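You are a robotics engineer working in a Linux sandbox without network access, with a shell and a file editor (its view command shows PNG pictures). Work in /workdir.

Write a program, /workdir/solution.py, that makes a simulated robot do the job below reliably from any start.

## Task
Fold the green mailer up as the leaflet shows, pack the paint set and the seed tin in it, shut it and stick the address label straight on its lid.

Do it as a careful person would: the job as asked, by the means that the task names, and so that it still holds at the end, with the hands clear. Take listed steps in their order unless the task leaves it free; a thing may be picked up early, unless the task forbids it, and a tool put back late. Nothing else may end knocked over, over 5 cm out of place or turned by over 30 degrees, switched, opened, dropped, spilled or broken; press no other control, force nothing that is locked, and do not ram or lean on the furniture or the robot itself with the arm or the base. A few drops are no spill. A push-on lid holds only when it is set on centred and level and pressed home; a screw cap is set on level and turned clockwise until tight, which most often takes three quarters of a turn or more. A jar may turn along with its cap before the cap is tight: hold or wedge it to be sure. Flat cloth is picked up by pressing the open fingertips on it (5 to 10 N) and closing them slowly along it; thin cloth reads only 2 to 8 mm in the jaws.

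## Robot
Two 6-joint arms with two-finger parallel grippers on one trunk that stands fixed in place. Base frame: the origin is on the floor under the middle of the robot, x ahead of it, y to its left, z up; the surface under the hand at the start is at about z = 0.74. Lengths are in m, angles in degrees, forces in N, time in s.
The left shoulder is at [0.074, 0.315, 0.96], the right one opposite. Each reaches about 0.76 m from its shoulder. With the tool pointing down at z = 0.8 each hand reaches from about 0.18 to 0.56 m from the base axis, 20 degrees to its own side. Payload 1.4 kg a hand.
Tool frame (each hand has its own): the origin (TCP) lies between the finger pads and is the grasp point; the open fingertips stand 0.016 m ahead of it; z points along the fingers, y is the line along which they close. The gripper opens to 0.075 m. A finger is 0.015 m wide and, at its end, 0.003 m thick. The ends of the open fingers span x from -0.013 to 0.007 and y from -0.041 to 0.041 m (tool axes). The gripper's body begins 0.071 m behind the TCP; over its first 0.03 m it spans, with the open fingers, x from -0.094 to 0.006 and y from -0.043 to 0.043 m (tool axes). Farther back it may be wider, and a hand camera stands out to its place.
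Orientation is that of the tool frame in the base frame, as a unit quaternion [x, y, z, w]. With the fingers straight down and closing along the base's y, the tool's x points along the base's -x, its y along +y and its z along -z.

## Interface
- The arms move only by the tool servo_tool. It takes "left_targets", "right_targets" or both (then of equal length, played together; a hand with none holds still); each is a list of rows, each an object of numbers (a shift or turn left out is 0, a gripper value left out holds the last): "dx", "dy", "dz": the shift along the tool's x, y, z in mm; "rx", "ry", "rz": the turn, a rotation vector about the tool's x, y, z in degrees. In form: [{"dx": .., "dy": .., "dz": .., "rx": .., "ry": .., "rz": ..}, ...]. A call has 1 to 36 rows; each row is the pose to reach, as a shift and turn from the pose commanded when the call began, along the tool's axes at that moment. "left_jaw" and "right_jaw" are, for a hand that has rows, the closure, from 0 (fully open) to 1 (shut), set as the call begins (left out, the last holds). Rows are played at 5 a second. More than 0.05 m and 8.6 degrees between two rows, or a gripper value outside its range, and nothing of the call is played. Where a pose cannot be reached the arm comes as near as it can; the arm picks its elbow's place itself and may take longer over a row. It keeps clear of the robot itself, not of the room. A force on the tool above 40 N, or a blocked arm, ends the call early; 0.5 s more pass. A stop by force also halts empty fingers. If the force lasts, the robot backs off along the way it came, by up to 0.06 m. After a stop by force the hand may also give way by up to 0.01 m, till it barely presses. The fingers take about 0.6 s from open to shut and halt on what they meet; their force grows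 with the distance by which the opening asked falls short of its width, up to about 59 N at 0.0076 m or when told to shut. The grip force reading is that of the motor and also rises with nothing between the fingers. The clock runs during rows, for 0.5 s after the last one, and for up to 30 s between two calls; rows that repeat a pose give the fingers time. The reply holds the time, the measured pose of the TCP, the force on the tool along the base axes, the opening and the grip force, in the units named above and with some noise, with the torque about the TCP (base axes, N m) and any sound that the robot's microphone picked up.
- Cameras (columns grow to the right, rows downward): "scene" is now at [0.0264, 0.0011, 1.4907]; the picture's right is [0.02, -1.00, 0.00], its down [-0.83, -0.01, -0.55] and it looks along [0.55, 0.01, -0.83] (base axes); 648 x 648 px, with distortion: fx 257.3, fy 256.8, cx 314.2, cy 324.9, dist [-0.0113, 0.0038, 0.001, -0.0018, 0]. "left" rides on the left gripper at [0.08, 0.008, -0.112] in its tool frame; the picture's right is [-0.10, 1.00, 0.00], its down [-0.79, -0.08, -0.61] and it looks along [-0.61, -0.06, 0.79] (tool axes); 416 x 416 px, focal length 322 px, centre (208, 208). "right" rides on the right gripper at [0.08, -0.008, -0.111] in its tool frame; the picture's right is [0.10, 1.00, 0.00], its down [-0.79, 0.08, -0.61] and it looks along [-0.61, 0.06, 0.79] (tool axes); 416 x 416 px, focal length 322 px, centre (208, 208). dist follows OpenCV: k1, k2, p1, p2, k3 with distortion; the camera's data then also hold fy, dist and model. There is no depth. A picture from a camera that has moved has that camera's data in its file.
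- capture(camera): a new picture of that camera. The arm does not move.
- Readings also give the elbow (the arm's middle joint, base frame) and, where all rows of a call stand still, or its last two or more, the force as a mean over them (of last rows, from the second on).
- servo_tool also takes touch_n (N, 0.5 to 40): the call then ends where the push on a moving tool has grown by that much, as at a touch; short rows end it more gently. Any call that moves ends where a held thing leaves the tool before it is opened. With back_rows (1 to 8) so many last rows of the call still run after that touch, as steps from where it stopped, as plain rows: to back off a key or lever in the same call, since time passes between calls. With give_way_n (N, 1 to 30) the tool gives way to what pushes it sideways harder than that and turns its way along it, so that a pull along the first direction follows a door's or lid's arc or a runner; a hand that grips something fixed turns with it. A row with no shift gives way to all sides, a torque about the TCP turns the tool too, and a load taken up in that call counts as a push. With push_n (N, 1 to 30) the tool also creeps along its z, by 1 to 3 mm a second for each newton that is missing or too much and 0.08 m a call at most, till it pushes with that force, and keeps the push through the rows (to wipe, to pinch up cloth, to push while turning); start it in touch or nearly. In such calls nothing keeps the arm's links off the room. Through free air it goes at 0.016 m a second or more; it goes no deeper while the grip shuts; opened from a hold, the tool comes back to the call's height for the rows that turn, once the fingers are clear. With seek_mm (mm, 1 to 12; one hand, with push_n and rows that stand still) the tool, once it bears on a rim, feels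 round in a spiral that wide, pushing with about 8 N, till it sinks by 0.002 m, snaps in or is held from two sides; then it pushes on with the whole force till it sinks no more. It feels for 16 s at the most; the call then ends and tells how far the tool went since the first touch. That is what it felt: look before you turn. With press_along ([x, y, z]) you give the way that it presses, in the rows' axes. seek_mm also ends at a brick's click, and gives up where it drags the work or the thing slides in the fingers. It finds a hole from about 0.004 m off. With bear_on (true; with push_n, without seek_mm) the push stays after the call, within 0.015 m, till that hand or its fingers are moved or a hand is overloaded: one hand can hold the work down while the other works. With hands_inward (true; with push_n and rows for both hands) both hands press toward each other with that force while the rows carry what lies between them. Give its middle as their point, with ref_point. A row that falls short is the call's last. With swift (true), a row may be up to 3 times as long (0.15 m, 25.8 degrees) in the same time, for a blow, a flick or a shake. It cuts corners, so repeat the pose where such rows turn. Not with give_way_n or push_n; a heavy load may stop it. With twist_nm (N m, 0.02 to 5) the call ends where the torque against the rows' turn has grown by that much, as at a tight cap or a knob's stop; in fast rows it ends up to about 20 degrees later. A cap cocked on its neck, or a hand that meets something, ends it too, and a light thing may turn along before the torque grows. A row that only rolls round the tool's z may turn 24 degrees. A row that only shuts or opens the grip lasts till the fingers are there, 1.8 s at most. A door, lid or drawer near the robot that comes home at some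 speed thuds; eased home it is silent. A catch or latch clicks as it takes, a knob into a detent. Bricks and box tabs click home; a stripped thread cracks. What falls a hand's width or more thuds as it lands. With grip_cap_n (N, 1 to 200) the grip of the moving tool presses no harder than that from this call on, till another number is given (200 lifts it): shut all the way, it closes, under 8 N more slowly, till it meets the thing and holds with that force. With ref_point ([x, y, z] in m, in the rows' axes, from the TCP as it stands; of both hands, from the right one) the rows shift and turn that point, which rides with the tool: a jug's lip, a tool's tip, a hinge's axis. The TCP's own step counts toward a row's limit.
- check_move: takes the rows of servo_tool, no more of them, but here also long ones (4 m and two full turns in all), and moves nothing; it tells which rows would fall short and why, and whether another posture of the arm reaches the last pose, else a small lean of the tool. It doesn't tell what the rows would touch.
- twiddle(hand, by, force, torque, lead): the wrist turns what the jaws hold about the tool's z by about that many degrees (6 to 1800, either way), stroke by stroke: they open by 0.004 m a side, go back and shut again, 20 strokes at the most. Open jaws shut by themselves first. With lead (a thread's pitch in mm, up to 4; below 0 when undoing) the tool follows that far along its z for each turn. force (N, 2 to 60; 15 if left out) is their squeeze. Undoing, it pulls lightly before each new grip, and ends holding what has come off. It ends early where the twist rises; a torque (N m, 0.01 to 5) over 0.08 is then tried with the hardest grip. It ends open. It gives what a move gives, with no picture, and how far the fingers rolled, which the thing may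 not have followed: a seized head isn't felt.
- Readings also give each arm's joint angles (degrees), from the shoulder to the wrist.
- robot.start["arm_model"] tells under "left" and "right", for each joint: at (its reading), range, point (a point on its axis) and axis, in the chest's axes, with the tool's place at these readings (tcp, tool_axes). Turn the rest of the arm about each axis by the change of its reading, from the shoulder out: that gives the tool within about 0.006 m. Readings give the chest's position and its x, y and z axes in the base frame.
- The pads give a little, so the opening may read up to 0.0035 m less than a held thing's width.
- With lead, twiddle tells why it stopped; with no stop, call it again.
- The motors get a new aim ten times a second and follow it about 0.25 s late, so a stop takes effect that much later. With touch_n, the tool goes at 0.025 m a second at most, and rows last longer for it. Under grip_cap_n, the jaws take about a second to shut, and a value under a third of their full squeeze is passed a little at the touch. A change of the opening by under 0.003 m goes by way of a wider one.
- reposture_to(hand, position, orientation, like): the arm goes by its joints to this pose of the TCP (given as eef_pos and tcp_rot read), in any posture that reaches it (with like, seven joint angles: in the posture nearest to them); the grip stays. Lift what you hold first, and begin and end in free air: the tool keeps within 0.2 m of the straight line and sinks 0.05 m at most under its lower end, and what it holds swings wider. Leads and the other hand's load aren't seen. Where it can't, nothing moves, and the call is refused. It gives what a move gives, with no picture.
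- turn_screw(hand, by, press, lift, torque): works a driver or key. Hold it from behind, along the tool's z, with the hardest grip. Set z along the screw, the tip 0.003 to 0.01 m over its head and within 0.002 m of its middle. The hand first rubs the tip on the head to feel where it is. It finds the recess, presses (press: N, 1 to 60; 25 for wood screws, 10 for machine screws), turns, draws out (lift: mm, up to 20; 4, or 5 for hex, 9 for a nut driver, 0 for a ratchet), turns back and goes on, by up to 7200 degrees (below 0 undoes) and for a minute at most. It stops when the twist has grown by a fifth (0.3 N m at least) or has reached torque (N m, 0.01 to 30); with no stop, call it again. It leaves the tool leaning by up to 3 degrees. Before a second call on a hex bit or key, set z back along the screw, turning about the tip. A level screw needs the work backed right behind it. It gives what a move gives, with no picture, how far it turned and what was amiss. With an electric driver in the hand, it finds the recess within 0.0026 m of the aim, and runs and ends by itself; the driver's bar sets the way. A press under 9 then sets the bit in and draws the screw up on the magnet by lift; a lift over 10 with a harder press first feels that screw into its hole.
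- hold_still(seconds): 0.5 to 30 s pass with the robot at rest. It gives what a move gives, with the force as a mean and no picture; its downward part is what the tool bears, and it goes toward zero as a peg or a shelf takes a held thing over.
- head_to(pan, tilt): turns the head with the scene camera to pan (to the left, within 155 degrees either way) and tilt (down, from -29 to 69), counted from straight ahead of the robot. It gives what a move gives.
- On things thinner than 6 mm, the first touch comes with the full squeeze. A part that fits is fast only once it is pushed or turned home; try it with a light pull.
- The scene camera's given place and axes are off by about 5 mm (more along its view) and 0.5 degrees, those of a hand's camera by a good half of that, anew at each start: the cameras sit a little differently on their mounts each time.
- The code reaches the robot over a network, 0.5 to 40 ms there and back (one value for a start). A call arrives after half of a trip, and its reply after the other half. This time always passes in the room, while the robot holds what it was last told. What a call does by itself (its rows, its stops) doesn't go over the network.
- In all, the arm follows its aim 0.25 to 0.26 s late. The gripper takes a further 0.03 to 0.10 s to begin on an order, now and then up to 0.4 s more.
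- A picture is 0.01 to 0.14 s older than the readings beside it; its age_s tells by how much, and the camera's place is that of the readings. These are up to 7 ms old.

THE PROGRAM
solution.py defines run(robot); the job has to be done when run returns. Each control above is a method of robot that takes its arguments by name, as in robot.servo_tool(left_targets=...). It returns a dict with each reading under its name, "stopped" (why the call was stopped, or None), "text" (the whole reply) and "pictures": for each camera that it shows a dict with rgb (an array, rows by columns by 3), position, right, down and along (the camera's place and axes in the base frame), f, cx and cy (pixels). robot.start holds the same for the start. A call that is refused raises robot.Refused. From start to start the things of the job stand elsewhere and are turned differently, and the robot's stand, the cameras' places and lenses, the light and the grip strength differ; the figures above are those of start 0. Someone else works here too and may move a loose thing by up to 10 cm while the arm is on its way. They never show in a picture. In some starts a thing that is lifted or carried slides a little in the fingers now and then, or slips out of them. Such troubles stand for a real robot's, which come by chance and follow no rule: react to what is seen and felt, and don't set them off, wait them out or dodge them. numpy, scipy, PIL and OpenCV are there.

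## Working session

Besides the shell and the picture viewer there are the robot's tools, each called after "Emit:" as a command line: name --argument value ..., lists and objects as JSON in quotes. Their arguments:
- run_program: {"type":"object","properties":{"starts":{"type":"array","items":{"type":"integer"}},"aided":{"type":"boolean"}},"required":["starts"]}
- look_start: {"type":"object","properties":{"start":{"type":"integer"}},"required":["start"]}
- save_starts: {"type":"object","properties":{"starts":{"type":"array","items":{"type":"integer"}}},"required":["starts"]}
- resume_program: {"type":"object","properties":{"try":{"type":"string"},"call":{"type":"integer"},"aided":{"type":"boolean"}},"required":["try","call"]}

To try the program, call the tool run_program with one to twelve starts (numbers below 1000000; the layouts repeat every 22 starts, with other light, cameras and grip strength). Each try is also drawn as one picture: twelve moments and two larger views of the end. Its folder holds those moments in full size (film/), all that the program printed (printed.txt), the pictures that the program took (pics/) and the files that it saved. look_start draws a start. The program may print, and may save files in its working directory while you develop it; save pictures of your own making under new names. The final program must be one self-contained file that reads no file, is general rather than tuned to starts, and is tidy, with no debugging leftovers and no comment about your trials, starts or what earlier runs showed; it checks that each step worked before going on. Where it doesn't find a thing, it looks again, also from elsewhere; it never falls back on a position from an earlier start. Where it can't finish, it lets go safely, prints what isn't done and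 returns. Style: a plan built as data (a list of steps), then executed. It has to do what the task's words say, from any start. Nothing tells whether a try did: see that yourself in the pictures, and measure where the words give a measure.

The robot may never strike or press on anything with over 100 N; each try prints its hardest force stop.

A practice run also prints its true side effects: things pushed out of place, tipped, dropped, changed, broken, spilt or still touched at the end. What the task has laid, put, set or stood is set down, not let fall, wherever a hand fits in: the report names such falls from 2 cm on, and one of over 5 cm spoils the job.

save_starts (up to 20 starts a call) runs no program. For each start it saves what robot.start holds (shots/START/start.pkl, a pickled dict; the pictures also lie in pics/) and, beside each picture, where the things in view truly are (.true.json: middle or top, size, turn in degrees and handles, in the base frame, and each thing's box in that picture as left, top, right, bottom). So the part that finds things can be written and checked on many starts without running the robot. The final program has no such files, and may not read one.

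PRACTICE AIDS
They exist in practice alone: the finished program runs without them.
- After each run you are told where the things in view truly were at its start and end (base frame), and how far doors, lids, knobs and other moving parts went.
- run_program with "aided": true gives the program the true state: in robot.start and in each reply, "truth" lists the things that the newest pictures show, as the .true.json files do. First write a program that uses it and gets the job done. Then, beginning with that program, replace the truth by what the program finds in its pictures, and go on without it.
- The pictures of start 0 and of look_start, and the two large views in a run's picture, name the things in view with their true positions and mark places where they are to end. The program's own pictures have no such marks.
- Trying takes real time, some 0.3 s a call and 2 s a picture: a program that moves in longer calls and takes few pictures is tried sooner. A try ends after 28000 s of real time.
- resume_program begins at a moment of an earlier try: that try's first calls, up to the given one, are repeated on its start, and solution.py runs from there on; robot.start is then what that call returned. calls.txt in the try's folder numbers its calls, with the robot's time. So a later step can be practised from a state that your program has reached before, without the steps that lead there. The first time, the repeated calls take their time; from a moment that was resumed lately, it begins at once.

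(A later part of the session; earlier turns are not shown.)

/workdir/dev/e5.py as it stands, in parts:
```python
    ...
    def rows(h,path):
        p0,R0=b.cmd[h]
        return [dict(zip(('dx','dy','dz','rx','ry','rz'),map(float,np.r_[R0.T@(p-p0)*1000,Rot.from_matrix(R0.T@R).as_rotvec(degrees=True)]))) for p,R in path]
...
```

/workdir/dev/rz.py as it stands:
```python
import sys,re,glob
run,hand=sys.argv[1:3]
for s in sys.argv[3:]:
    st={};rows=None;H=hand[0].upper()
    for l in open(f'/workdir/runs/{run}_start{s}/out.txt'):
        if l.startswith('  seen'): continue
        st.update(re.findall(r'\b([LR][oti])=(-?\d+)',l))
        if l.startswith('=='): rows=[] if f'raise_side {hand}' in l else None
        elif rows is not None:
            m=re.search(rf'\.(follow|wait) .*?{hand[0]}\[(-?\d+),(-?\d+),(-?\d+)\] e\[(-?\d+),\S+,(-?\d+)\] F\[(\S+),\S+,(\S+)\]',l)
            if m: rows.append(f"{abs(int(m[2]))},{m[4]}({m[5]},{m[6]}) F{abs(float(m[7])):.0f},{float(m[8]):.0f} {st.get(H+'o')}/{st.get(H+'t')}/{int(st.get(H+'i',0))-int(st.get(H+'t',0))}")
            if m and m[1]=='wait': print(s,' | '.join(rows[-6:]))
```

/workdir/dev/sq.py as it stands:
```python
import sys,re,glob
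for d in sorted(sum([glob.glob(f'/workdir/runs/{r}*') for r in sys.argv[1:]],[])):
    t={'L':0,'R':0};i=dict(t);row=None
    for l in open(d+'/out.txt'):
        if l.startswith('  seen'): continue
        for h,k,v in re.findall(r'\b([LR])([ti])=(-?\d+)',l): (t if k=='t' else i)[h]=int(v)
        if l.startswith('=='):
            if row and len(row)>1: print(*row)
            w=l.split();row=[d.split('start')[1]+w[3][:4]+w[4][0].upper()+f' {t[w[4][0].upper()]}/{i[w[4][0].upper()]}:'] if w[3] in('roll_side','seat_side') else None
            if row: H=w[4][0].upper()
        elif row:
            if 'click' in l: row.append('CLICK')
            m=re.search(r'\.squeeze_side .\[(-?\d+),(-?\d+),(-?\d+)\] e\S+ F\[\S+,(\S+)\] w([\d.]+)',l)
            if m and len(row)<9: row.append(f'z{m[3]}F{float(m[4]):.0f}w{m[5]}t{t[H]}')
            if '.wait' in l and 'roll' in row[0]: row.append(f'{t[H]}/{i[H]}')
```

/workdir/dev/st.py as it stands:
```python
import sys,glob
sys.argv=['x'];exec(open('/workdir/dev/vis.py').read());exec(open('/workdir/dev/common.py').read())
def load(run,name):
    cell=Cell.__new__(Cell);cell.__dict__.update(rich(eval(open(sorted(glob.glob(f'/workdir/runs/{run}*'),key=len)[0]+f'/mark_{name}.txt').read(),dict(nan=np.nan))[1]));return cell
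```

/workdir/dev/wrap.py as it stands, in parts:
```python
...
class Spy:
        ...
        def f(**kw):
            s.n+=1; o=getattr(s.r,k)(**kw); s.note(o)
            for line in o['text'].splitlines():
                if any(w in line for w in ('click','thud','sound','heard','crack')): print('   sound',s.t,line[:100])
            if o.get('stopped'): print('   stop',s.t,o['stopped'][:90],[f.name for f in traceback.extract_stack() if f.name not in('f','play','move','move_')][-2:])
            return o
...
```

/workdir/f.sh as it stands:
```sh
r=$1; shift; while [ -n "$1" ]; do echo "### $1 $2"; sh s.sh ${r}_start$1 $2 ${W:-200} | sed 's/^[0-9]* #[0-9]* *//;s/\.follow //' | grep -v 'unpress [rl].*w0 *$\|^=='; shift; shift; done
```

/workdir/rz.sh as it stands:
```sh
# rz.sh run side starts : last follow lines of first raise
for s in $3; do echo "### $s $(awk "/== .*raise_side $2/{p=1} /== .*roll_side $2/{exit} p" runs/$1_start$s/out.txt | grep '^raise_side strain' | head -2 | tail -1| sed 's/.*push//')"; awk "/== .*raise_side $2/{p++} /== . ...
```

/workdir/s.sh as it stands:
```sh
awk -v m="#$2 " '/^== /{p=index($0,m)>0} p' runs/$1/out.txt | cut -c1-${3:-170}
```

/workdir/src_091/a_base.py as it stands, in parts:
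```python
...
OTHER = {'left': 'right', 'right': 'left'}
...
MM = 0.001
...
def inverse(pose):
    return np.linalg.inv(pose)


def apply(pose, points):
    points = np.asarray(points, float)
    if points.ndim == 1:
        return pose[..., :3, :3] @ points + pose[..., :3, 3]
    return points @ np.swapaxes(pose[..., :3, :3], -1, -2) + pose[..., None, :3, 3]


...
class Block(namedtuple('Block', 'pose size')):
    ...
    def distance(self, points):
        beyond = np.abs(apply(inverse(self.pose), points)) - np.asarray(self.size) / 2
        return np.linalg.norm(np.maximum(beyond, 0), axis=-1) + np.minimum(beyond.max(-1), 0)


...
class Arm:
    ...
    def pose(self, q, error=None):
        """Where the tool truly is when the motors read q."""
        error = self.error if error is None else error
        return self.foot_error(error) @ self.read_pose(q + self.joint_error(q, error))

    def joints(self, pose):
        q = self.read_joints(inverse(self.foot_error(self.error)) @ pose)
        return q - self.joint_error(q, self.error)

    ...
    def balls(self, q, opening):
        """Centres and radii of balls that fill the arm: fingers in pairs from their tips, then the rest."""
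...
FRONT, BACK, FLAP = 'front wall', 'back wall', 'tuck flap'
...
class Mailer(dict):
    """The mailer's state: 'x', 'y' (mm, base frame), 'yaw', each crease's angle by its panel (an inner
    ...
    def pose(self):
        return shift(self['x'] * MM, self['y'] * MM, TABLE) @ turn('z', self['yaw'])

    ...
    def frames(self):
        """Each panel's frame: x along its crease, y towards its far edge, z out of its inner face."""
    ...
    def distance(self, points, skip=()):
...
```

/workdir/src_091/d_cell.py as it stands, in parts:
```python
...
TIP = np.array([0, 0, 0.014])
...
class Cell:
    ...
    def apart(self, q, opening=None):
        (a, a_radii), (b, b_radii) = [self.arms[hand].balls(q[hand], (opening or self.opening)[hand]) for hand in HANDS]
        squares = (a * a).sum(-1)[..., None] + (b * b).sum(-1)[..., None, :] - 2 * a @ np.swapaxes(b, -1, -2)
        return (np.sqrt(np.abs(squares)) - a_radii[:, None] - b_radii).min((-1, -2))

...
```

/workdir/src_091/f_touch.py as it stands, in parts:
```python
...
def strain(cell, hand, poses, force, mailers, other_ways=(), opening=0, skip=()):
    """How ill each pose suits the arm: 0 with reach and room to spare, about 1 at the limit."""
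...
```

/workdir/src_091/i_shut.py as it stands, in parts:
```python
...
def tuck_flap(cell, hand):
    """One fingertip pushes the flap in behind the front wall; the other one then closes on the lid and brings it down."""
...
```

```bash
cd /workdir; sed -n '/== 1291/,$p' runs/091_start21/out.txt | head -3; tail -150 runs/091_start21/out.txt | sed 's/^[0-9]* #[0-9]* *//;s/ w0//g' | sed 's/r\[[^]]*\] e\[\([^]]*\)\] F\[[^]]*\]/R\1/' | cut -c1-130 | head -100
```

```text
.stroke l[-109,34,125] e[-1,1,1] F[0.4,-0.4,-1.1] 
.unpress R0,0,1 
  seen lid=-5 Lw=92 |
== 1734s #1126 fold_wing right 
fold_wing strain 0.58 hold [lean30@-135 cam@-118] [ -5. -10.] push [lean70@-45 cam@-135] [lean70@-34 cam@-128]
  strain 0.6 
.press l[-9,-14,4] e[-4,-4,-3] F[0.3,0.3,-15.3] 
.follow R1,0,-1 
.follow R1,0,0 
.follow R-1,-3,-2 
.follow R-1,-3,-2 
.follow R-3,-4,-1 
.follow R1,0,-3 
.follow R2,4,1 
.follow R-1,2,3 
.follow R-2,0,1 
.follow R1,1,-1 
.follow R1,1,-2 
.follow R4,5,-2 
.follow R6,7,-2 
.wait l[-9,-14,4] e[-4,-4,-3] F[0.3,0.3,-15.2] R5,7,-2 lid=-7 Rw=164
.stroke R1,0,0 
.unpress l[-5,-10,32] e[0,0,0] F[-0.0,0.1,-0.0] 
  seen x=396 tuck=1 Rw=100 |
== 1810s #1177 fold_flap left 
  strain 0.4 
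.press R1,-2,-2 
.fold_flap l[-38,83,207] e[0,0,0] F[0.1,0.2,-0.3] w30 
.fold_flap l[-39,54,183] e[-1,-1,1] F[1.8,2.1,-1.0] w2 
.wait l[-39,53,183] e[-1,-1,1] F[2.1,2.5,-1.1] w2 R2,-1,-2 lid=-5 tuck=82 Lw=91 Rw=99
.fold_flap l[-40,52,196] e[-2,1,1] F[2.1,1.9,-1.4] w2 
.fold_flap l[-78,34,209] e[-1,0,0] F[0.7,0.5,-0.8] w20 
.unpress R-1,1,1 
  seen lid=0 tuck=52 | doubt46
== 1877s #1212 lower_lid left 
  strain 0.3 
.follow l[-19,80,177] e[-3,8,2] F[0.5,-1.0,-5.8] w20 
.follow l[-19,60,177] e[-3,7,3] F[0.5,-1.0,-6.8] w20 
.follow l[-19,37,173] e[-3,2,3] F[0.7,-0.1,-7.5] w20 
.follow l[-21,4,156] e[-5,-13,-8] F[-0.1,0.9,-5.1] w20 
.follow l[-20,-10,146] e[-4,-10,-9] F[-0.3,0.8,-3.2] w20 
.follow l[-18,-19,138] e[-3,-4,-5] F[-0.3,0.0,-2.0] w20 
.follow l[-18,-27,128] e[-3,0,-1] F[0.1,-0.2,-1.8] w20 
.follow l[-18,-35,112] e[-2,1,-1] F[0.3,-0.2,-1.7] w20 
.follow l[-18,-41,93] e[-3,2,-1] F[0.2,-0.4,-1.3] w20 
.wait l[-18,-41,93] e[-3,2,-2] F[0.0,-0.5,-1.0] w20 R1,-1,0 B=91 lid=77 tuck=48 Lt=87
.lower_lid l[-17,0,179] e[-1,-1,-1] F[-0.1,-0.1,0.3] w20 
  seen B=91 lid=48 tuck=48 | F+5
== 1934s #1249 curl_flap left 
  strain 1.2 
.push_flap l[-7,-113,116] e[-1,0,-1] F[-0.1,-0.0,0.5] R1,0,0 lid=47
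.push_flap l[-6,-99,109] e[-1,-2,-1] F[0.1,0.3,0.1] R1,0,0 tuck=50
.push_flap l[-7,-92,107] e[-1,-3,-1] F[-0.1,1.0,-0.1] R1,0,-1 lid=44 tuck=59
.push_flap l[-6,-86,98] e[-2,-2,-1] F[0.3,2.0,-1.1] R1,-1,0 tuck=70
.push_flap l[-5,-79,90] e[-2,-2,0] F[0.8,2.7,-1.8] R1,-1,-1 lid=42 tuck=82
.push_flap l[-4,-68,80] e[-1,-1,-2] F[-0.8,2.0,0.2] R1,-1,-1 tuck=96
.push_flap l[-4,-57,75] e[-2,-1,-2] F[-0.0,2.5,-0.8] R1,-1,-1 lid=40 tuck=106
.push_flap l[-3,-48,69] e[-2,-4,-3] F[0.4,3.4,-1.5] R1,-1,0 tuck=116
.push_flap l[-3,-48,69] e[-2,-4,-3] F[0.4,3.4,-1.5] R1,-1,-1 
.push_flap l[-3,-48,69] e[-2,-4,-3] F[0.4,3.4,-1.5] R1,-1,-1 
.push_flap l[-3,-48,69] e[-2,-4,-3] F[0.4,3.4,-1.5] R1,-1,-1 
.push_flap l[-3,-48,69] e[-2,-4,-3] F[0.4,3.4,-1.5] R1,-1,-1 
.push_flap l[-4,-64,82] e[-2,2,2] F[0.6,1.4,-1.9] R1,0,-1 tuck=99
.push_flap l[-5,-84,93] e[-1,0,2] F[0.8,0.5,-1.7] R1,3,2 x=401 lid=43 tuck=74
.push_flap l[-6,-109,104] e[0,1,0] F[-0.1,-0.1,-0.2] R1,4,2 tuck=66
.unpress R2,1,0 
  seen x=400 yaw=-93 lid=44 tuck=66 |
== 1979s #1327 tuck_flap left 
  strain 1.4 
.push_flap l[-6,-37,155] e[-1,-1,-3] F[-0.5,-0.3,0.8] w68 R2,1,0 
.push_flap l[-8,-31,137] e[-3,-2,-4] F[-0.2,0.5,0.3] w68 R1,-3,-1 x=399 lid=45 tuck=73
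.push_flap l[-9,-30,133] e[-4,2,-1] F[0.1,1.4,-1.0] w68 R2,-4,0 tuck=80
.push_flap l[-9,-24,126] e[-4,6,-1] F[-0.1,1.5,-0.1] w68 R1,-5,-1 lid=50 tuck=90
.push_flap l[-7,-20,123] e[-2,5,1] F[-0.1,2.6,-0.8] w69 R1,-5,0 lid=58
.push_flap l[-7,-24,115] e[-1,0,0] F[0.1,3.6,-1.4] w62 R1,-5,-1 lid=63 tuck=93
.push_flap l[-6,-29,108] e[-1,-4,-2] F[0.7,4.6,-2.1] w54 R1,-3,0 lid=66 tuck=90
.push_flap l[-6,-35,99] e[-1,-5,-3] F[0.9,5.3,-2.5] w47 R1,-2,-1 x=401 lid=71 tuck=84
.push_flap l[-4,-39,92] e[1,-6,-4] F[-0.2,4.5,-1.3] w47 R1,-2,-1 lid=73 tuck=82
.push_flap l[-4,-43,83] e[1,-8,-7] F[-1.1,3.5,-0.2] w47 R0,0,0 x=403
.push_flap l[-4,-47,82] e[1,-6,-4] F[0.2,3.9,-2.2] w42 R1,1,-1 tuck=84
.push_flap l[-7,-52,81] e[-2,-4,-5] F[-0.4,0.2,-0.6] w37 R1,4,0 x=405 F=88 lid=75 tuck=79
.push_flap l[-8,-56,77] e[-2,-4,-7] F[-0.4,-0.3,-1.0] w30 R1,6,3 lid=78 tuck=72
.push_flap l[-5,-58,117] e[0,1,3] F[1.3,1.5,-1.8] w36 R1,3,2 lid=57 tuck=70
.unpress R2,1,0 tuck=72
  seen x=405 lid=47 tuck=103 | tuck+37 doubt98
  seen tuck=66 |
  FAILED
== 2026s #1401 tuck_flap left RETRY
  strain 0.8 
.push_flap l[-8,-43,148] e[-2,-1,-3] F[-0.1,0.0,0.2] w69 R0,0,1 lid=48 tuck=66
.push_flap l[-9,-35,131] e[-3,-1,-3] F[-0.1,0.5,-0.2] w69 R0,-2,0 tuck=73
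.push_flap l[-10,-29,131] e[-4,2,-4] F[0.1,1.4,-0.0] w69 R1,-4,0 yaw=-95 lid=46 tuck=81
.push_flap l[-10,-22,127] e[-5,6,-1] F[0.1,1.6,-0.4] w69 R0,-5,-1 lid=51 tuck=90
.push_flap l[-9,-18,124] e[-4,5,0] F[0.2,2.4,-0.9] w69 R0,-5,-1 lid=58 tuck=92
.push_flap l[-9,-22,116] e[-3,0,-1] F[0.5,3.9,-2.0] w60 R1,-5,-1 lid=62 tuck=96
.push_flap l[-9,-28,108] e[-3,-4,-3] F[1.1,4.8,-2.4] w54 R1,-4,-2 lid=65 tuck=94
.push_flap l[-8,-33,101] e[-3,-4,-2] F[1.5,5.1,-2.9] w47 R1,-2,-2 lid=69 tuck=90
.push_flap l[-8,-37,94] e[-3,-5,-3] F[1.8,5.9,-4.0] w47 R1,-2,-2 lid=73 tuck=86
.push_flap l[-8,-41,85] e[-2,-6,-6] F[0.9,5.2,-2.6] w47 R0,-1,-1 x=407
.push_flap l[-8,-45,80] e[-3,-5,-7] F[0.2,3.2,-1.4] w42 R1,1,-1 
```

```bash
cd /workdir; cat > dev/tk.py <<'E'
import sys,re,glob
for d in sorted(glob.glob(f'runs/{sys.argv[1]}_*')):
    if len(sys.argv)>2 and d.split('start')[1] not in sys.argv[2:]: continue
    L=open(d+'/out.txt').read().split('\n');st={}
    on=False;rows=[]
    for l in L:
        if l.startswith('=='):
            if on: print(d[5:],' | '.join(rows[:10]))
            on='tuck_flap' in l;rows=[]
        if l.startswith('  seen'): continue
        for k,v in re.findall(r' (lid|tuck|B)=(-?\d+)',l): st[k]=v
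        if on and '.push_flap' in l:
            e=re.search(r'l\[.*?\] e\[(.*?)\] F\[(.*?)\]',l)
            rows.append(f"{st.get('lid')}/{st.get('tuck')} e{e[1].split(',',1)[1]}")
E
python3 dev/tk.py 091; python3 - <<'E'
exec(open('/workdir/dev/st.py').read())
import pickle
for run,mk in (('091_start21',1327),('091_start10',None),('091_start1',None),('091_start7',None),('091_start12',None),('091_start16',None)):
    import re
    t=open(f'runs/{run}/out.txt').read()
    mk=int(re.search(r'#(\d+) tuck_flap',t)[1])
    cell=load(run,mk)
    P=[p for p in pickle.load(open(f'runs/{run}/views.pkl','rb')) if p['n']>mk][:4]
    m=cell.mailer
    p=P[2];R=inverse(m.pose)[:3,:3]@p['tool']['left'][:3,:3]
    print(run,mk,{k:round(m[k]) for k in ('x','y','yaw','lid',BACK,FLAP)},{k:round(P[0]['true'][k]) for k in ('x','y','yaw','lid',BACK,FLAP)},R[:,2].round(2),R[:,0].round(2),np.round(cell.gauge))
E
```

```text
091_start1 40/66 e-1,-1 | 42/71 e-1,-2 | 47/80 e2,-1 | 47/90 e4,1 | 47/102 e7,1 | 48/108 e4,1 | 51/112 e3,1 | 56/114 e3,1 | 60/114 e2,0 | 66/110 e0,-3
091_start10 43/66 e-1,-1 | 45/72 e0,-3 | 47/80 e3,-1 | 49/92 e5,-2 | 54/98 e4,-2 | 56/105 e2,-3 | 59/110 e0,-3 | 63/112 e1,-2 | 68/110 e0,-5 | 71/108 e0,-4
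091_start12 44/66 e0,3 | 44/71 e-2,-2 | 46/82 e2,0 | 46/93 e4,-1 | 46/102 e5,-1 | 50/110 e5,-1 | 52/113 e3,-1 | 56/113 e2,1 | 61/113 e2,-1 | 65/110 e1,-2
091_start16 41/67 e0,-3 | 43/73 e0,-2 | 46/82 e4,1 | 49/91 e7,2 | 56/94 e5,1 | 59/101 e1,-1 | 63/105 e-2,-2 | 67/105 e-2,-2 | 72/105 e-2,-5 | 76/101 e-3,-5
091_start21 43/66 e-1,-3 | 45/73 e-2,-4 | 45/80 e2,-1 | 50/90 e6,-1 | 58/90 e5,1 | 63/93 e0,0 | 66/90 e-4,-2 | 71/84 e-5,-3 | 73/82 e-6,-4 | 73/82 e-8,-7
091_start21 48/66 e-1,-3 | 48/73 e-1,-3 | 46/81 e2,-4 | 51/90 e6,-1 | 58/92 e5,0 | 62/96 e0,-1 | 65/94 e-4,-3 | 69/90 e-4,-2 | 73/86 e-5,-3 | 73/86 e-6,-6
091_start21 48/66 e-1,-2 | 48/74 e-2,-3 | 46/81 e2,-4 | 51/90 e7,0 | 58/90 e5,0 | 61/96 e0,-1 | 66/96 e-4,-4 | 70/92 e-4,-3 | 74/88 e-5,-4 | 74/88 e-6,-7
091_start7 44/67 e-1,-2 | 44/72 e0,-2 | 46/80 e4,2 | 46/92 e6,1 | 56/93 e6,2 | 58/99 e2,2 | 58/102 e-1,2 | 63/104 e0,2 | 68/104 e-1,0 | 72/102 e-1,-1
091_start21 1327 {'x': 400, 'y': -8, 'yaw': -93, 'lid': 44, 'back wall': 91, 'tuck flap': 66} {'x': 400, 'y': -8, 'yaw': -93, 'lid': 44, 'back wall': 91, 'tuck flap': 66} [ 0.6  0.2 -0.7] [-0.8  0.2 -0.6] [-2. -4.  0.]
091_start10 1327 {'x': 398, 'y': 13, 'yaw': -81, 'lid': 43, 'back wall': 89, 'tuck flap': 65} {'x': 398, 'y': 12, 'yaw': -81, 'lid': 43, 'back wall': 89, 'tuck flap': 66} [ 0.6  0.2 -0.7] [-0.8  0.2 -0.6] [-1. -1.  0.]
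091_start1 1477 {'x': 426, 'y': -14, 'yaw': -93, 'lid': 41, 'back wall': 91, 'tuck flap': 66} {'x': 424, 'y': -13, 'yaw': -93, 'lid': 41, 'back wall': 91, 'tuck flap': 66} [ 0.3  0.2 -0.9] [-0.9  0.1 -0.3] [1. 6. 0.]
091_start7 1493 {'x': 398, 'y': 3, 'yaw': -101, 'lid': 44, 'back wall': 92, 'tuck flap': 67} {'x': 397, 'y': 3, 'yaw': -101, 'lid': 44, 'back wall': 91, 'tuck flap': 67} [ 0.6  0.2 -0.7] [-0.8  0.2 -0.6] [-1. -3.  0.]
091_start12 1315 {'x': 417, 'y': -5, 'yaw': -93, 'lid': 44, 'back wall': 89, 'tuck flap': 67} {'x': 416, 'y': -5, 'yaw': -93, 'lid': 44, 'back wall': 88, 'tuck flap': 66} [ 0.5  0.2 -0.8] [-0.9  0.1 -0.5] [3. 5. 0.]
091_start16 1312 {'x': 397, 'y': -11, 'yaw': -99, 'lid': 42, 'back wall': 91, 'tuck flap': 68} {'x': 396, 'y': -9, 'yaw': -99, 'lid': 42, 'back wall': 91, 'tuck flap': 67} [ 0.6  0.2 -0.7] [-0.8  0.2 -0.6] [-8.  6.  0.]
```

```bash
cd /workdir; grep -n "BODY" -A8 src/a_base.py | head -60; cat > tmp/t1.py <<'E'
exec(open('/workdir/dev/st.py').read())
import pickle,re
_bw=best_ways
def best_ways(cell,hand,options,mailers,other_ways=(),skip=()):
    C=np.array([strain(cell, hand, np.array([way.pose for way in ways]), ways[0].force, [mailer], other_ways,ways[0].opening, skip) for ways, mailer in zip(zip(*options), mailers)])
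    print(C.max(0).round(1),C.argmax(0))
    arm,o=cell.arms[hand],cell.arms[OTHER[hand]]
    for k,ways in enumerate(options):
        if C[:,k].max()>50: continue
        out=[]
        for i in (C[:,k].argmax(),4):
            way=ways[i];q=arm.joints(way.pose);s=np.minimum(q-arm.LOW,arm.HIGH-q);c,r=arm.balls(q,way.opening);add=np.r_[np.repeat([0.1,0.016,0.011,0.005],2),np.zeros(len(r)-8)]
            g=mailers[i].distance(c,skip)+add-r
            ap=min(cell.apart({hand:q,OTHER[hand]:o.joints(w.pose)},{hand:way.opening,OTHER[hand]:0}) for w in other_ways)
            out.append(f'st{i} J{s.argmin()+1}:{s.min():.0f} ball{g.argmin()}:{g.min()/MM:.0f} ap{ap/MM:.0f}')
        print('  ',k,*out)
    return _bw(cell,hand,options,mailers,other_ways,skip)
for run in sys.argv[1:]:
    t=open(f'runs/{run}/out.txt').read()
    mk=int(re.search(r'#(\d+) tuck_flap',t)[1])
    cell=load(run,mk);print(run,next(tuck_flap(cell,'left')))
E
python3 tmp/t1.py 091_start21 091_start7 091_start1 091_start12; ls runs/091_start21/pics | tail -150 | head -20
```

```text
132:    BODY = np.array([(x, y, -82, 14) for x in (-6, -82) for y in (-32, -11, 11, 32)] +
133-                    [(-44, -18, -85, 27), (-44, 18, -85, 27), (-44, 0, -125, 34), (15, 0, -121, 9),
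134-                     (40, 0, -121, 9), (62, 0, -121, 10), (87, 0, -121, 23), (-44, 0, -170, 38),
135-                     (-88, 0, -112, 20), (-78, 0, -60, 17)])
136-
137-    def __init__(self, hand):
138-        self.foot = shift(0.06, -0.3 * SIDE[hand], 0.96)
139-        self.error = np.zeros(len(self.SPREAD))
140-        self.load = []                   # balls that fill what the hand carries
--
224:        hand = np.vstack([np.stack([finger, finger * [1, -1, 1, 1]], 1).reshape(-1, 4), self.BODY, *self.load]) * MM
225-        wrist = np.array([(-0.072, 0, 0.075, 0.042), (-0.05, 0, 0.03, 0.036), (0, 0, 0, 0.048)])
226-        fore = np.array([(-0.06, 0, z, 0.038) for z in (0.2, 0.15, 0.1, 0.05)] + [(0, 0, 0, 0.055)])
227-        parts = ((frames[6], hand), (frames[3], wrist), (frames[2], fore))
228-        foot = self.foot_error(self.error)
229-        return (np.concatenate([apply(foot @ f, b[:, :3]) for f, b in parts], -2),
230-                np.concatenate([b[:, 3] for _, b in parts]))
231-
232-
785_left.json
785_left.png
787_scene.json
787_scene.png
788_left.json
788_left.png
789_right.json
789_right.png
792_left.json
792_left.png
795_right.json
795_right.png
802_scene.json
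802_scene.png
803_left.json
803_left.png
804_right.json
804_right.png
809_right.json
809_right.png
```

```bash
cd /workdir; cat dev/st.py; sed -i 's/^import pickle,re/import pickle,re,sys/' tmp/t1.py; python3 tmp/t1.py 091_start21 091_start7 091_start1 091_start12
```

```text
import sys,glob
sys.argv=['x'];exec(open('/workdir/dev/vis.py').read());exec(open('/workdir/dev/common.py').read())
def load(run,name):
    cell=Cell.__new__(Cell);cell.__dict__.update(rich(eval(open(sorted(glob.glob(f'/workdir/runs/{run}*'),key=len)[0]+f'/mark_{name}.txt').read(),dict(nan=np.nan))[1]));return cell
```

```bash
cd /workdir; sed -i '1i import sys;ARGS=sys.argv[1:]' tmp/t1.py; sed -i 's/for run in sys.argv\[1:\]/for run in ARGS/' tmp/t1.py; python3 tmp/t1.py 091_start21 091_start7 091_start1 091_start12
```

```text
[ 3.8 99.   3.  99.   3.7 99.   2.2 99.   1.4 99. ] [4 0 6 0 4 0 6 0 6 0]
   0 st4 J4:55 ball6:36 ap-28 st4 J4:55 ball6:36 ap-28
   2 st6 J3:55 ball6:26 ap-14 st4 J3:59 ball4:37 ap-17
   4 st4 J4:43 ball31:31 ap-27 st4 J4:43 ball31:31 ap-27
   6 st6 J3:47 ball6:26 ap-7 st4 J3:51 ball4:37 ap-6
   8 st6 J3:40 ball6:25 ap3 st4 J3:44 ball16:33 ap5
091_start21 1.363221651056823
[ 3.9 99.   2.9  2.4  3.7 99.   2.2  1.9  1.4  1.8] [4 0 7 6 4 0 7 0 5 0]
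   0 st4 J4:56 ball6:36 ap-29 st4 J4:56 ball6:36 ap-29
   2 st7 J3:46 ball4:20 ap-0 st4 J3:56 ball4:37 ap-17
   3 st6 J6:2 ball31:4 ap25 st4 J6:2 ball31:10 ap22
   4 st4 J4:47 ball31:29 ap-27 st4 J4:47 ball31:29 ap-27
   6 st7 J3:40 ball4:20 ap4 st4 J3:50 ball4:37 ap-6
   7 st0 J6:4 ball31:26 ap7 st4 J6:5 ball31:9 ap28
   8 st5 J3:44 ball6:31 ap3 st4 J3:46 ball16:34 ap5
   9 st0 J6:7 ball31:13 ap7 st4 J6:7 ball22:7 ap30
091_start7 1.3605318517928926
[ 2.  99.   0.4 99.   5.5 99.   0.4 99.   0.3 99. ] [1 0 4 0 1 0 5 0 5 0]
   0 st1 J4:40 ball4:40 ap-4 st4 J4:54 ball6:36 ap3
   2 st4 J4:65 ball4:37 ap36 st4 J4:65 ball4:37 ap36
   4 st1 J4:28 ball4:39 ap-40 st4 J4:42 ball31:30 ap-22
   6 st5 J3:55 ball6:31 ap40 st4 J3:57 ball4:37 ap37
   8 st5 J3:48 ball16:29 ap40 st4 J3:50 ball16:32 ap38
091_start1 0.4228577883305817
[ 4.4 99.   1.5 99.   6.7 99.   1.3 99.   1.2 99. ] [1 0 1 0 1 0 4 0 4 0]
   0 st1 J4:41 ball4:40 ap-30 st4 J4:50 ball6:36 ap-19
   2 st1 J4:51 ball2:40 ap5 st4 J4:60 ball4:37 ap10
   4 st1 J4:30 ball4:39 ap-49 st4 J4:38 ball31:29 ap-29
   6 st4 J3:58 ball4:37 ap22 st4 J3:58 ball4:37 ap22
   8 st4 J3:51 ball16:34 ap23 st4 J3:51 ball16:34 ap23
091_start12 1.261360427583231
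```

```bash
cd /workdir; cat > tmp/t2.py <<'E'
import sys;ARGS=sys.argv[1:]
exec(open('/workdir/dev/st.py').read())
import pickle,re,os
from PIL import Image
rows=[]
for run in ARGS:
    t=open(f'runs/{run}/out.txt').read()
    mk=int(re.search(r'#(\d+) tuck_flap',t)[1])
    P=pickle.load(open(f'runs/{run}/views.pkl','rb'))
    F=sorted([f for f in os.listdir(f'runs/{run}/pics') if f.endswith('png')],key=lambda f:int(f.split('_')[0]))
    F=F[len(F)-len(P):]
    I=[i for i,p in enumerate(P) if p['n']>mk][:16]
    for i in I[1::2]:
        p=P[i];m=Mailer(p['true'])
        for k in (BACK,'lid',FLAP): m[k]=p['truth']['green mailer '+k]['now']
        Fr=m.frames();T=p['tool']['left'];Im=inverse(m.pose)
        tips=sorted([apply(T,(x*MM,y*.034,.016)) for y in(-1,1) for x in(5,)],key=lambda p:p@m.pose[:3,1])
        R=p['tool']['right']
        print(run,F[i],np.round([m[BACK],m['lid'],m[FLAP]]),(apply(inverse(Fr[FLAP]),tips[0])/MM).round(),'R',(apply(Im@R,TIP)/MM).round(),(Im@R)[:3,2].round(2),(Im@R)[:3,0].round(2))
    rows.append(np.hstack([np.array(Image.open(f'runs/{run}/pics/{F[I[j]]}').convert('RGB')) for j in (6,7,8,9)]))
Image.fromarray(np.vstack(rows)).save('tmp/a.png')
E
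python3 tmp/t2.py 091_start7 091_start1
```

```text
091_start7 1544_right.png [91. 44. 67.] [ -7.  43. -15.] R [-11.  65.  48.] [-0.5 -0.  -0.9] [-0.4 -0.9  0.2]
091_start7 1548_right.png [91. 45. 72.] [-10.  39.  -1.] R [-10.  63.  49.] [-0.5 -0.  -0.9] [-0.4 -0.9  0.2]
091_start7 1552_right.png [91. 46. 80.] [-9. 38. -1.] R [-12.  63.  49.] [-0.5 -0.  -0.9] [-0.4 -0.9  0.3]
091_start7 1556_right.png [91. 46. 92.] [-10.  38.  -1.] R [-12.  62.  48.] [-0.5 -0.  -0.9] [-0.4 -0.9  0.3]
091_start7 1560_right.png [91. 56. 93.] [-8. 19.  0.] R [-11.  62.  48.] [-0.5 -0.  -0.9] [-0.4 -0.9  0.3]
091_start7 1564_right.png [91. 58. 99.] [-8. 22. -2.] R [-11.  62.  48.] [-0.5 -0.  -0.9] [-0.4 -0.9  0.3]
091_start7 1568_right.png [ 91.  59. 102.] [-7. 29. -4.] R [-11.  63.  48.] [-0.5 -0.  -0.9] [-0.4 -0.9  0.3]
091_start7 1572_right.png [ 91.  63. 104.] [-7. 31. -8.] R [-12.  62.  48.] [-0.5 -0.  -0.9] [-0.4 -0.9  0.3]
091_start1 1531_right.png [91. 41. 66.] [ -8.  41. -15.] R [-10.  68.  50.] [-0.7 -0.  -0.8] [ 0.5 -0.7 -0.5]
091_start1 1535_right.png [91. 42. 71.] [-9. 36.  0.] R [-9. 67. 50.] [-0.6 -0.  -0.8] [ 0.6 -0.7 -0.5]
091_start1 1539_right.png [91. 47. 80.] [-9. 36. -0.] R [-9. 66. 50.] [-0.6 -0.  -0.8] [ 0.6 -0.7 -0.5]
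091_start1 1543_right.png [91. 47. 90.] [-10.  37.   1.] R [-9. 66. 50.] [-0.6 -0.  -0.8] [ 0.6 -0.7 -0.4]
091_start1 1547_right.png [ 91.  47. 102.] [-10.  37.   1.] R [-9. 65. 50.] [-0.6 -0.  -0.8] [ 0.6 -0.7 -0.4]
091_start1 1551_right.png [ 91.  48. 108.] [-10.  40.  -1.] R [-9. 66. 50.] [-0.6 -0.  -0.8] [ 0.6 -0.7 -0.4]
091_start1 1555_right.png [ 91.  51. 112.] [-10.  42.  -4.] R [-9. 66. 50.] [-0.6 -0.  -0.8] [ 0.6 -0.7 -0.4]
091_start1 1559_right.png [ 91.  56. 114.] [-10.  44.  -7.] R [-9. 66. 50.] [-0.6 -0.  -0.8] [ 0.6 -0.7 -0.4]
```

View /workdir/tmp/a.png

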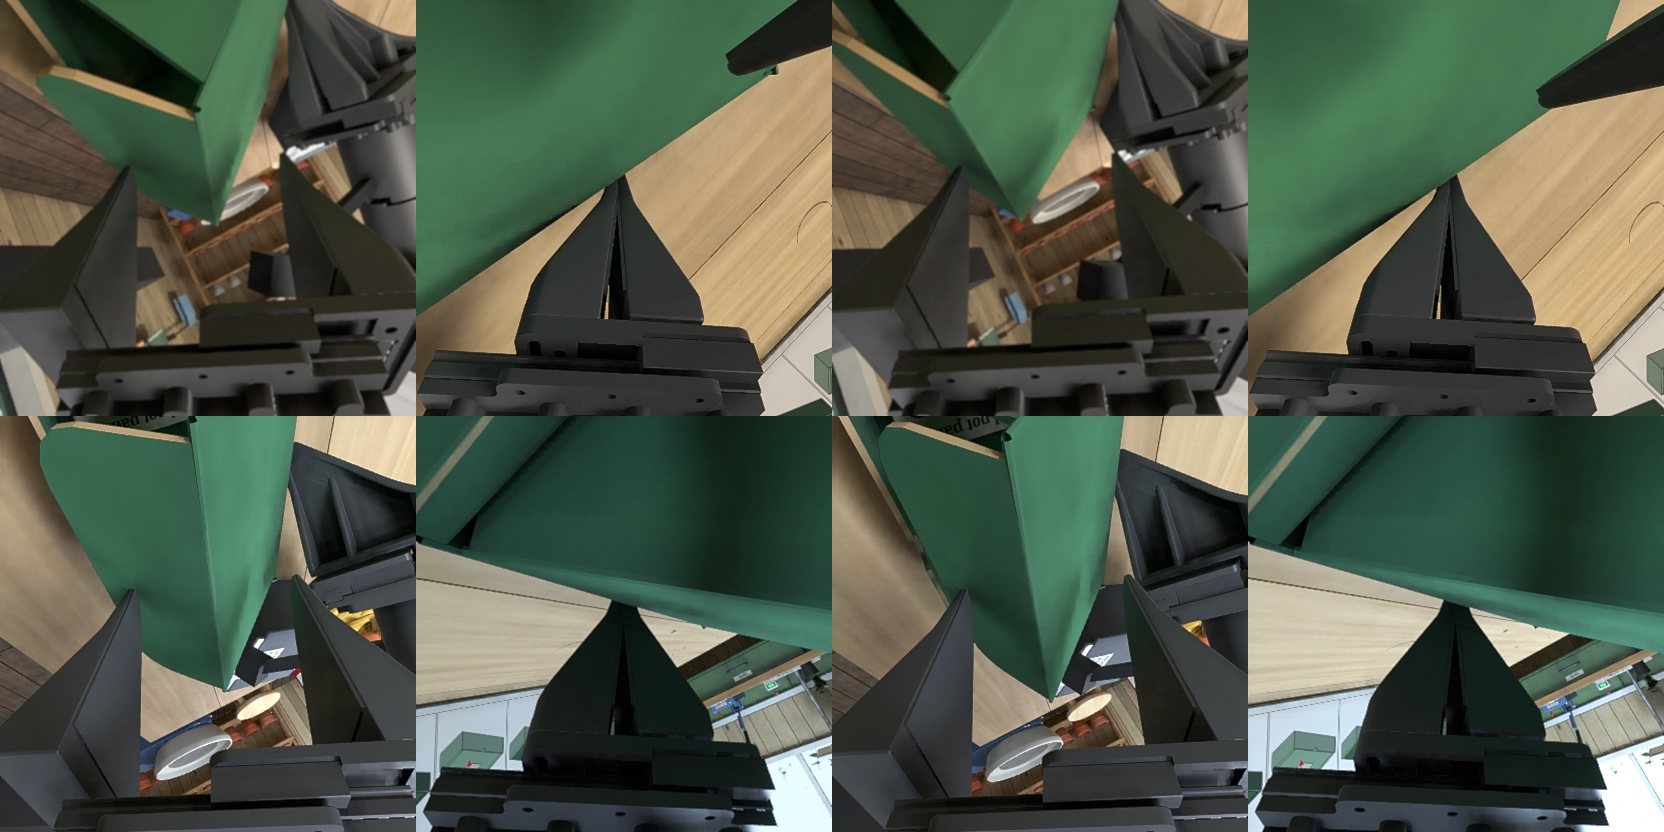

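```bash
cd /workdir; python3 dev/rz.py 091 left | cut -c1-230; python3 dev/sq.py 091 | cut -c1-230 | head -30; grep -h "== .*raise_side left" runs/091_start{0,11,19}/out.txt; ls runs | tail -32 | tr '\n' ' '
```

```text
0rollL 19/44: 34/135 z48F-15w23t31 z45F-18w28t31 z48F-13w22t31 z42F-15w29t33 z44F-11w22t33 z38F-14w30t35 z41F-8w20t40
0seatL 26/98: CLICK
1rollL 35/56: 84/155 z28F-4w8t68 z26F-11w10t73 z28F-7w8t73 CLICK z19F-6w10t80 z21F-2w9t80
1rollR 21/42: 90/143 z33F-6w9t68 CLICK z29F-9w10t81 z29F0w10t81
10rollL 33/54: 99/156 z29F-3w8t75 CLICK z26F-8w9t81 z30F-2w9t81
10rollR 24/46: 99/150 z31F-6w8t73 CLICK z29F-11w10t80 z31F-1w10t80
11rollL 12/37: 39/148 z36F-8w9t53 z35F-12w22t46 z35F-8w8t55 z13F-4w15t52 z12F1w9t57 z11F-8w9t59 z12F-1w9t59
11rollL 34/107: 46/161 z23F-0w8t56 z20F-6w9t60 z22F-0w8t60 z16F-4w9t60 z17F1w8t60 z12F-4w9t60 z14F2w8t60
11rollL 35/108: 48/161 z24F-1w8t57 z22F-6w9t60 z24F-1w8t60 z17F-5w9t60 z18F-0w8t60 z12F-5w9t60 z14F2w8t60
12rollL 34/57: 98/157 z29F-3w8t71 CLICK z25F-8w9t81 z27F-1w9t81
12rollR 32/57: 99/156 z30F-4w9t69 CLICK z25F-7w10t82 z26F-0w10t82
16rollL 34/59: 92/156 z30F-4w8t70 CLICK z26F-10w10t81 z29F-0w10t81
16rollR 54/61: 97/155 z29F-4w9t69 CLICK z25F-8w10t81 z27F-1w9t81
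19rollL 34/57: 51/152 z30F-5w9t55 z25F-8w13t52 z27F-4w8t57 z15F-6w10t59 z17F-1w8t59 z11F-6w9t59 z14F1w9t59
19rollL 36/109: 56/162 z24F-0w8t58 z20F-5w9t61 z23F-1w8t61 z15F-4w9t61 z17F1w8t61 z10F-4w10t61 z13F3w8t61
19rollL 36/109: 53/162 z23F-1w8t58 z19F-6w9t61 z22F-2w8t61 z15F-4w9t61 z17F-0w9t61 z12F-5w10t61 z15F1w9t61
21rollL 33/56: 89/156 z30F-3w9t70 CLICK z25F-7w10t81 z27F-1w10t81
21rollR 48/71: 96/157 z31F-5w9t70 CLICK z24F-7w10t81 z26F-0w10t81
4rollL 34/58: 98/152 z30F-4w8t72 CLICK z23F-6w9t82 z26F-1w9t82
4rollR 41/62: 99/147 z32F-4w8t69 CLICK z29F-10w10t80 z30F-0w10t80
7rollL 17/39: 88/154 z30F-2w9t70 CLICK z26F-7w10t80 z28F0w10t80
7rollR 42/65: 92/156 z29F-3w9t70 CLICK z25F-8w10t81 z27F-1w10t81
== 1250s #711 raise_side left 
== 1120s #632 raise_side left 
== 1146s #626 raise_side left 
082_start10 083_start10 084_start10 085_start10 086_start10 087_start11 087_start13 087_start14 087_start17 087_start18 087_start2 087_start20 087_start3 087_start5 087_start6 087_start8 087_start9 088_start14 089_start14 090_start14 091_start0 091_start1 091_start10 091_start11 091_start12 091_start15 091_start16 091_start19 091_start21 091_start4 091_start5 091_start7 
```

```bash
cd /workdir; python3 dev/rz.py 091 left 0 11 7 19 1| cut -c1-330; python3 dev/rz.py 091 right 1 16| cut -c1-330;  grep -h "== .*roll_side left" runs/091_start{0,11,19}/out.txt; W=120 sh f.sh 091 19 $(grep -h "== .*roll_side left" runs/091_start19/out.txt | head -1 | sed 's/.*#\([0-9]*\).*/\1/') | head -16
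```

```text
0 96,79(-2,-2) F2,-0 89/1/26 | 88,78(-4,-4) F6,-4 94/9/29 | 80,74(-5,-7) F6,-7 101/12/33 | 74,70(-9,-7) F6,-10 104/25/35 | 70,67(-12,-2) F6,-14 106/42/31 | 67,67(-9,-2) F3,-12 110/35/30
11 96,78(-1,-3) F1,0 88/1/25 | 88,77(-4,-5) F4,-2 94/7/26 | 80,74(-5,-8) F6,-6 100/12/30 | 73,70(-7,-7) F6,-10 104/27/35 | 69,68(-11,-3) F6,-13 107/31/31 | 66,67(-8,-3) F3,-11 110/23/31
7 94,79(0,-2) F1,-0 90/1/22 | 88,78(-4,-4) F6,-3 93/8/26 | 80,74(-5,-7) F5,-7 98/19/33 | 74,71(-8,-7) F5,-10 103/25/33 | 70,68(-11,-2) F5,-13 106/38/26 | 65,66(-7,-4) F1,-10 111/30/25
19 95,80(0,-1) F1,-0 90/2/22 | 86,79(-2,-3) F3,-2 94/8/29 | 80,76(-5,-5) F4,-6 98/12/31 | 73,72(-7,-5) F5,-9 104/15/34 | 67,64(-8,-5) F1,-10 106/59/33 | 66,64(-8,-5) F1,-10 106/59/33
1 96,80(0,-1) F1,0 88/1/21 | 87,80(-2,-3) F4,-3 93/6/24 | 81,77(-5,-5) F5,-6 96/12/28 | 73,74(-7,-5) F5,-10 103/14/30 | 66,65(-8,-6) F2,-9 105/62/30 | 66,65(-8,-6) F2,-9 105/62/30
1 98,82(1,0) F1,-0 86/1/21 | 88,79(3,-4) F5,-4 90/11/31 | 75,74(-2,-9) F0,-3 90/42/38 | 66,76(0,-4) F0,-2 90/42/38 | 54,80(-4,9) F1,-0 90/42/35 | 54,80(-4,9) F1,-0 90/42/35
16 120,74(3,-2) F1,-1 68/19/7 | 96,81(0,-1) F2,-1 87/19/7 | 87,78(3,-5) F5,-4 90/34/8 | 84,74(8,-8) F8,-8 90/54/8 | 81,69(16,-10) F12,-13 90/92/8 | 81,69(15,-10) F11,-12 90/92/8
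== 1325s #783 roll_side left 
== 1449s #898 roll_side left RETRY
== 1533s #956 roll_side left RETRY
== 1579s #980 roll_side left RETRY
== 1601s #1000 roll_side left RETRY
== 1202s #708 roll_side left 
== 1334s #833 roll_side left RETRY
== 1448s #940 roll_side left RETRY
== 1565s #1047 roll_side left RETRY
== 1222s #702 roll_side left 
== 1346s #823 roll_side left RETRY
== 1461s #930 roll_side left RETRY
== 1572s #1037 roll_side left RETRY
### 19 702
  strain 0.3 
.roll_side r[79,2,69] e[0,-1,-1] F[0.4,-0.1,-5.4] w75 F=68 Rbe=87
.roll_side l[-94,-2,66] e[4,0,1] F[-1.8,-2.4,0.9] w44 Lfe=91 Lbe=90 Lo=89 Lt=38 Li=62
.roll_side l[-78,-6,61] e[4,-4,-2] F[1.3,-1.3,-1.9] w38 Lfe=115 Lbe=111 Lo=98 Lt=45 Li=74
.roll_side r[77,2,66] e[-1,2,7] F[-0.6,-0.2,-9.4] w56 F=75 Lfe=118 Lo=96 Lt=48 Li=78 Rfe=88 Rbe=91
.roll_side l[-77,-7,58] e[3,-5,0] F[3.4,1.8,-5.8] w34 y=-15 Lfe=98 Lbe=102 Lo=92 Lt=63 Li=104
.roll_side r[80,1,55] e[2,0,-4] F[-0.1,0.0,-6.7] w19 Lfe=96 Lbe=90 Lo=90 Lt=67 Li=112 Rfe=86 Rbe=89
   stop 1247.5 stopped in row 3 (left hand): the held thing left the tool; the commanded pose is now the  ['perform', 'r
.roll_side l[-73,-6,52] e[8,-4,-1] F[-0.2,-0.2,-3.2] w29 x=400 y=-21 Lt=61 Li=126 Rfe=83 Rbe=84
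   stop 1251.4 stopped in row 2 (left hand): the held thing left the tool; the commanded pose is now the  ['perform', 'r
.roll_side l[-74,-5,48] e[10,-4,-1] F[-0.3,-0.4,-2.1] w24 y=-23 Lfe=89 Lo=88 Lt=56 Li=146 Rbe=83
   stop 1256.2 stopped in row 2 (left hand): the held thing left the tool; the commanded pose is now the  ['perform', 'r
.roll_side l[-74,-4,47] e[11,-3,3] F[0.9,1.5,-4.5] w21 Lt=51 Li=152
.wait l[-74,-4,47] e[11,-3,3] F[0.8,1.4,-4.3] w21 r[83,1,54] e[4,1,-5] F[-1.0,-0.2,-6.4] w15 F=78 Rfe=82 Rbe=
.roll_side l[-73,-4,40] e[11,-3,3] F[0.4,1.6,-3.4] w23 Li=155
```

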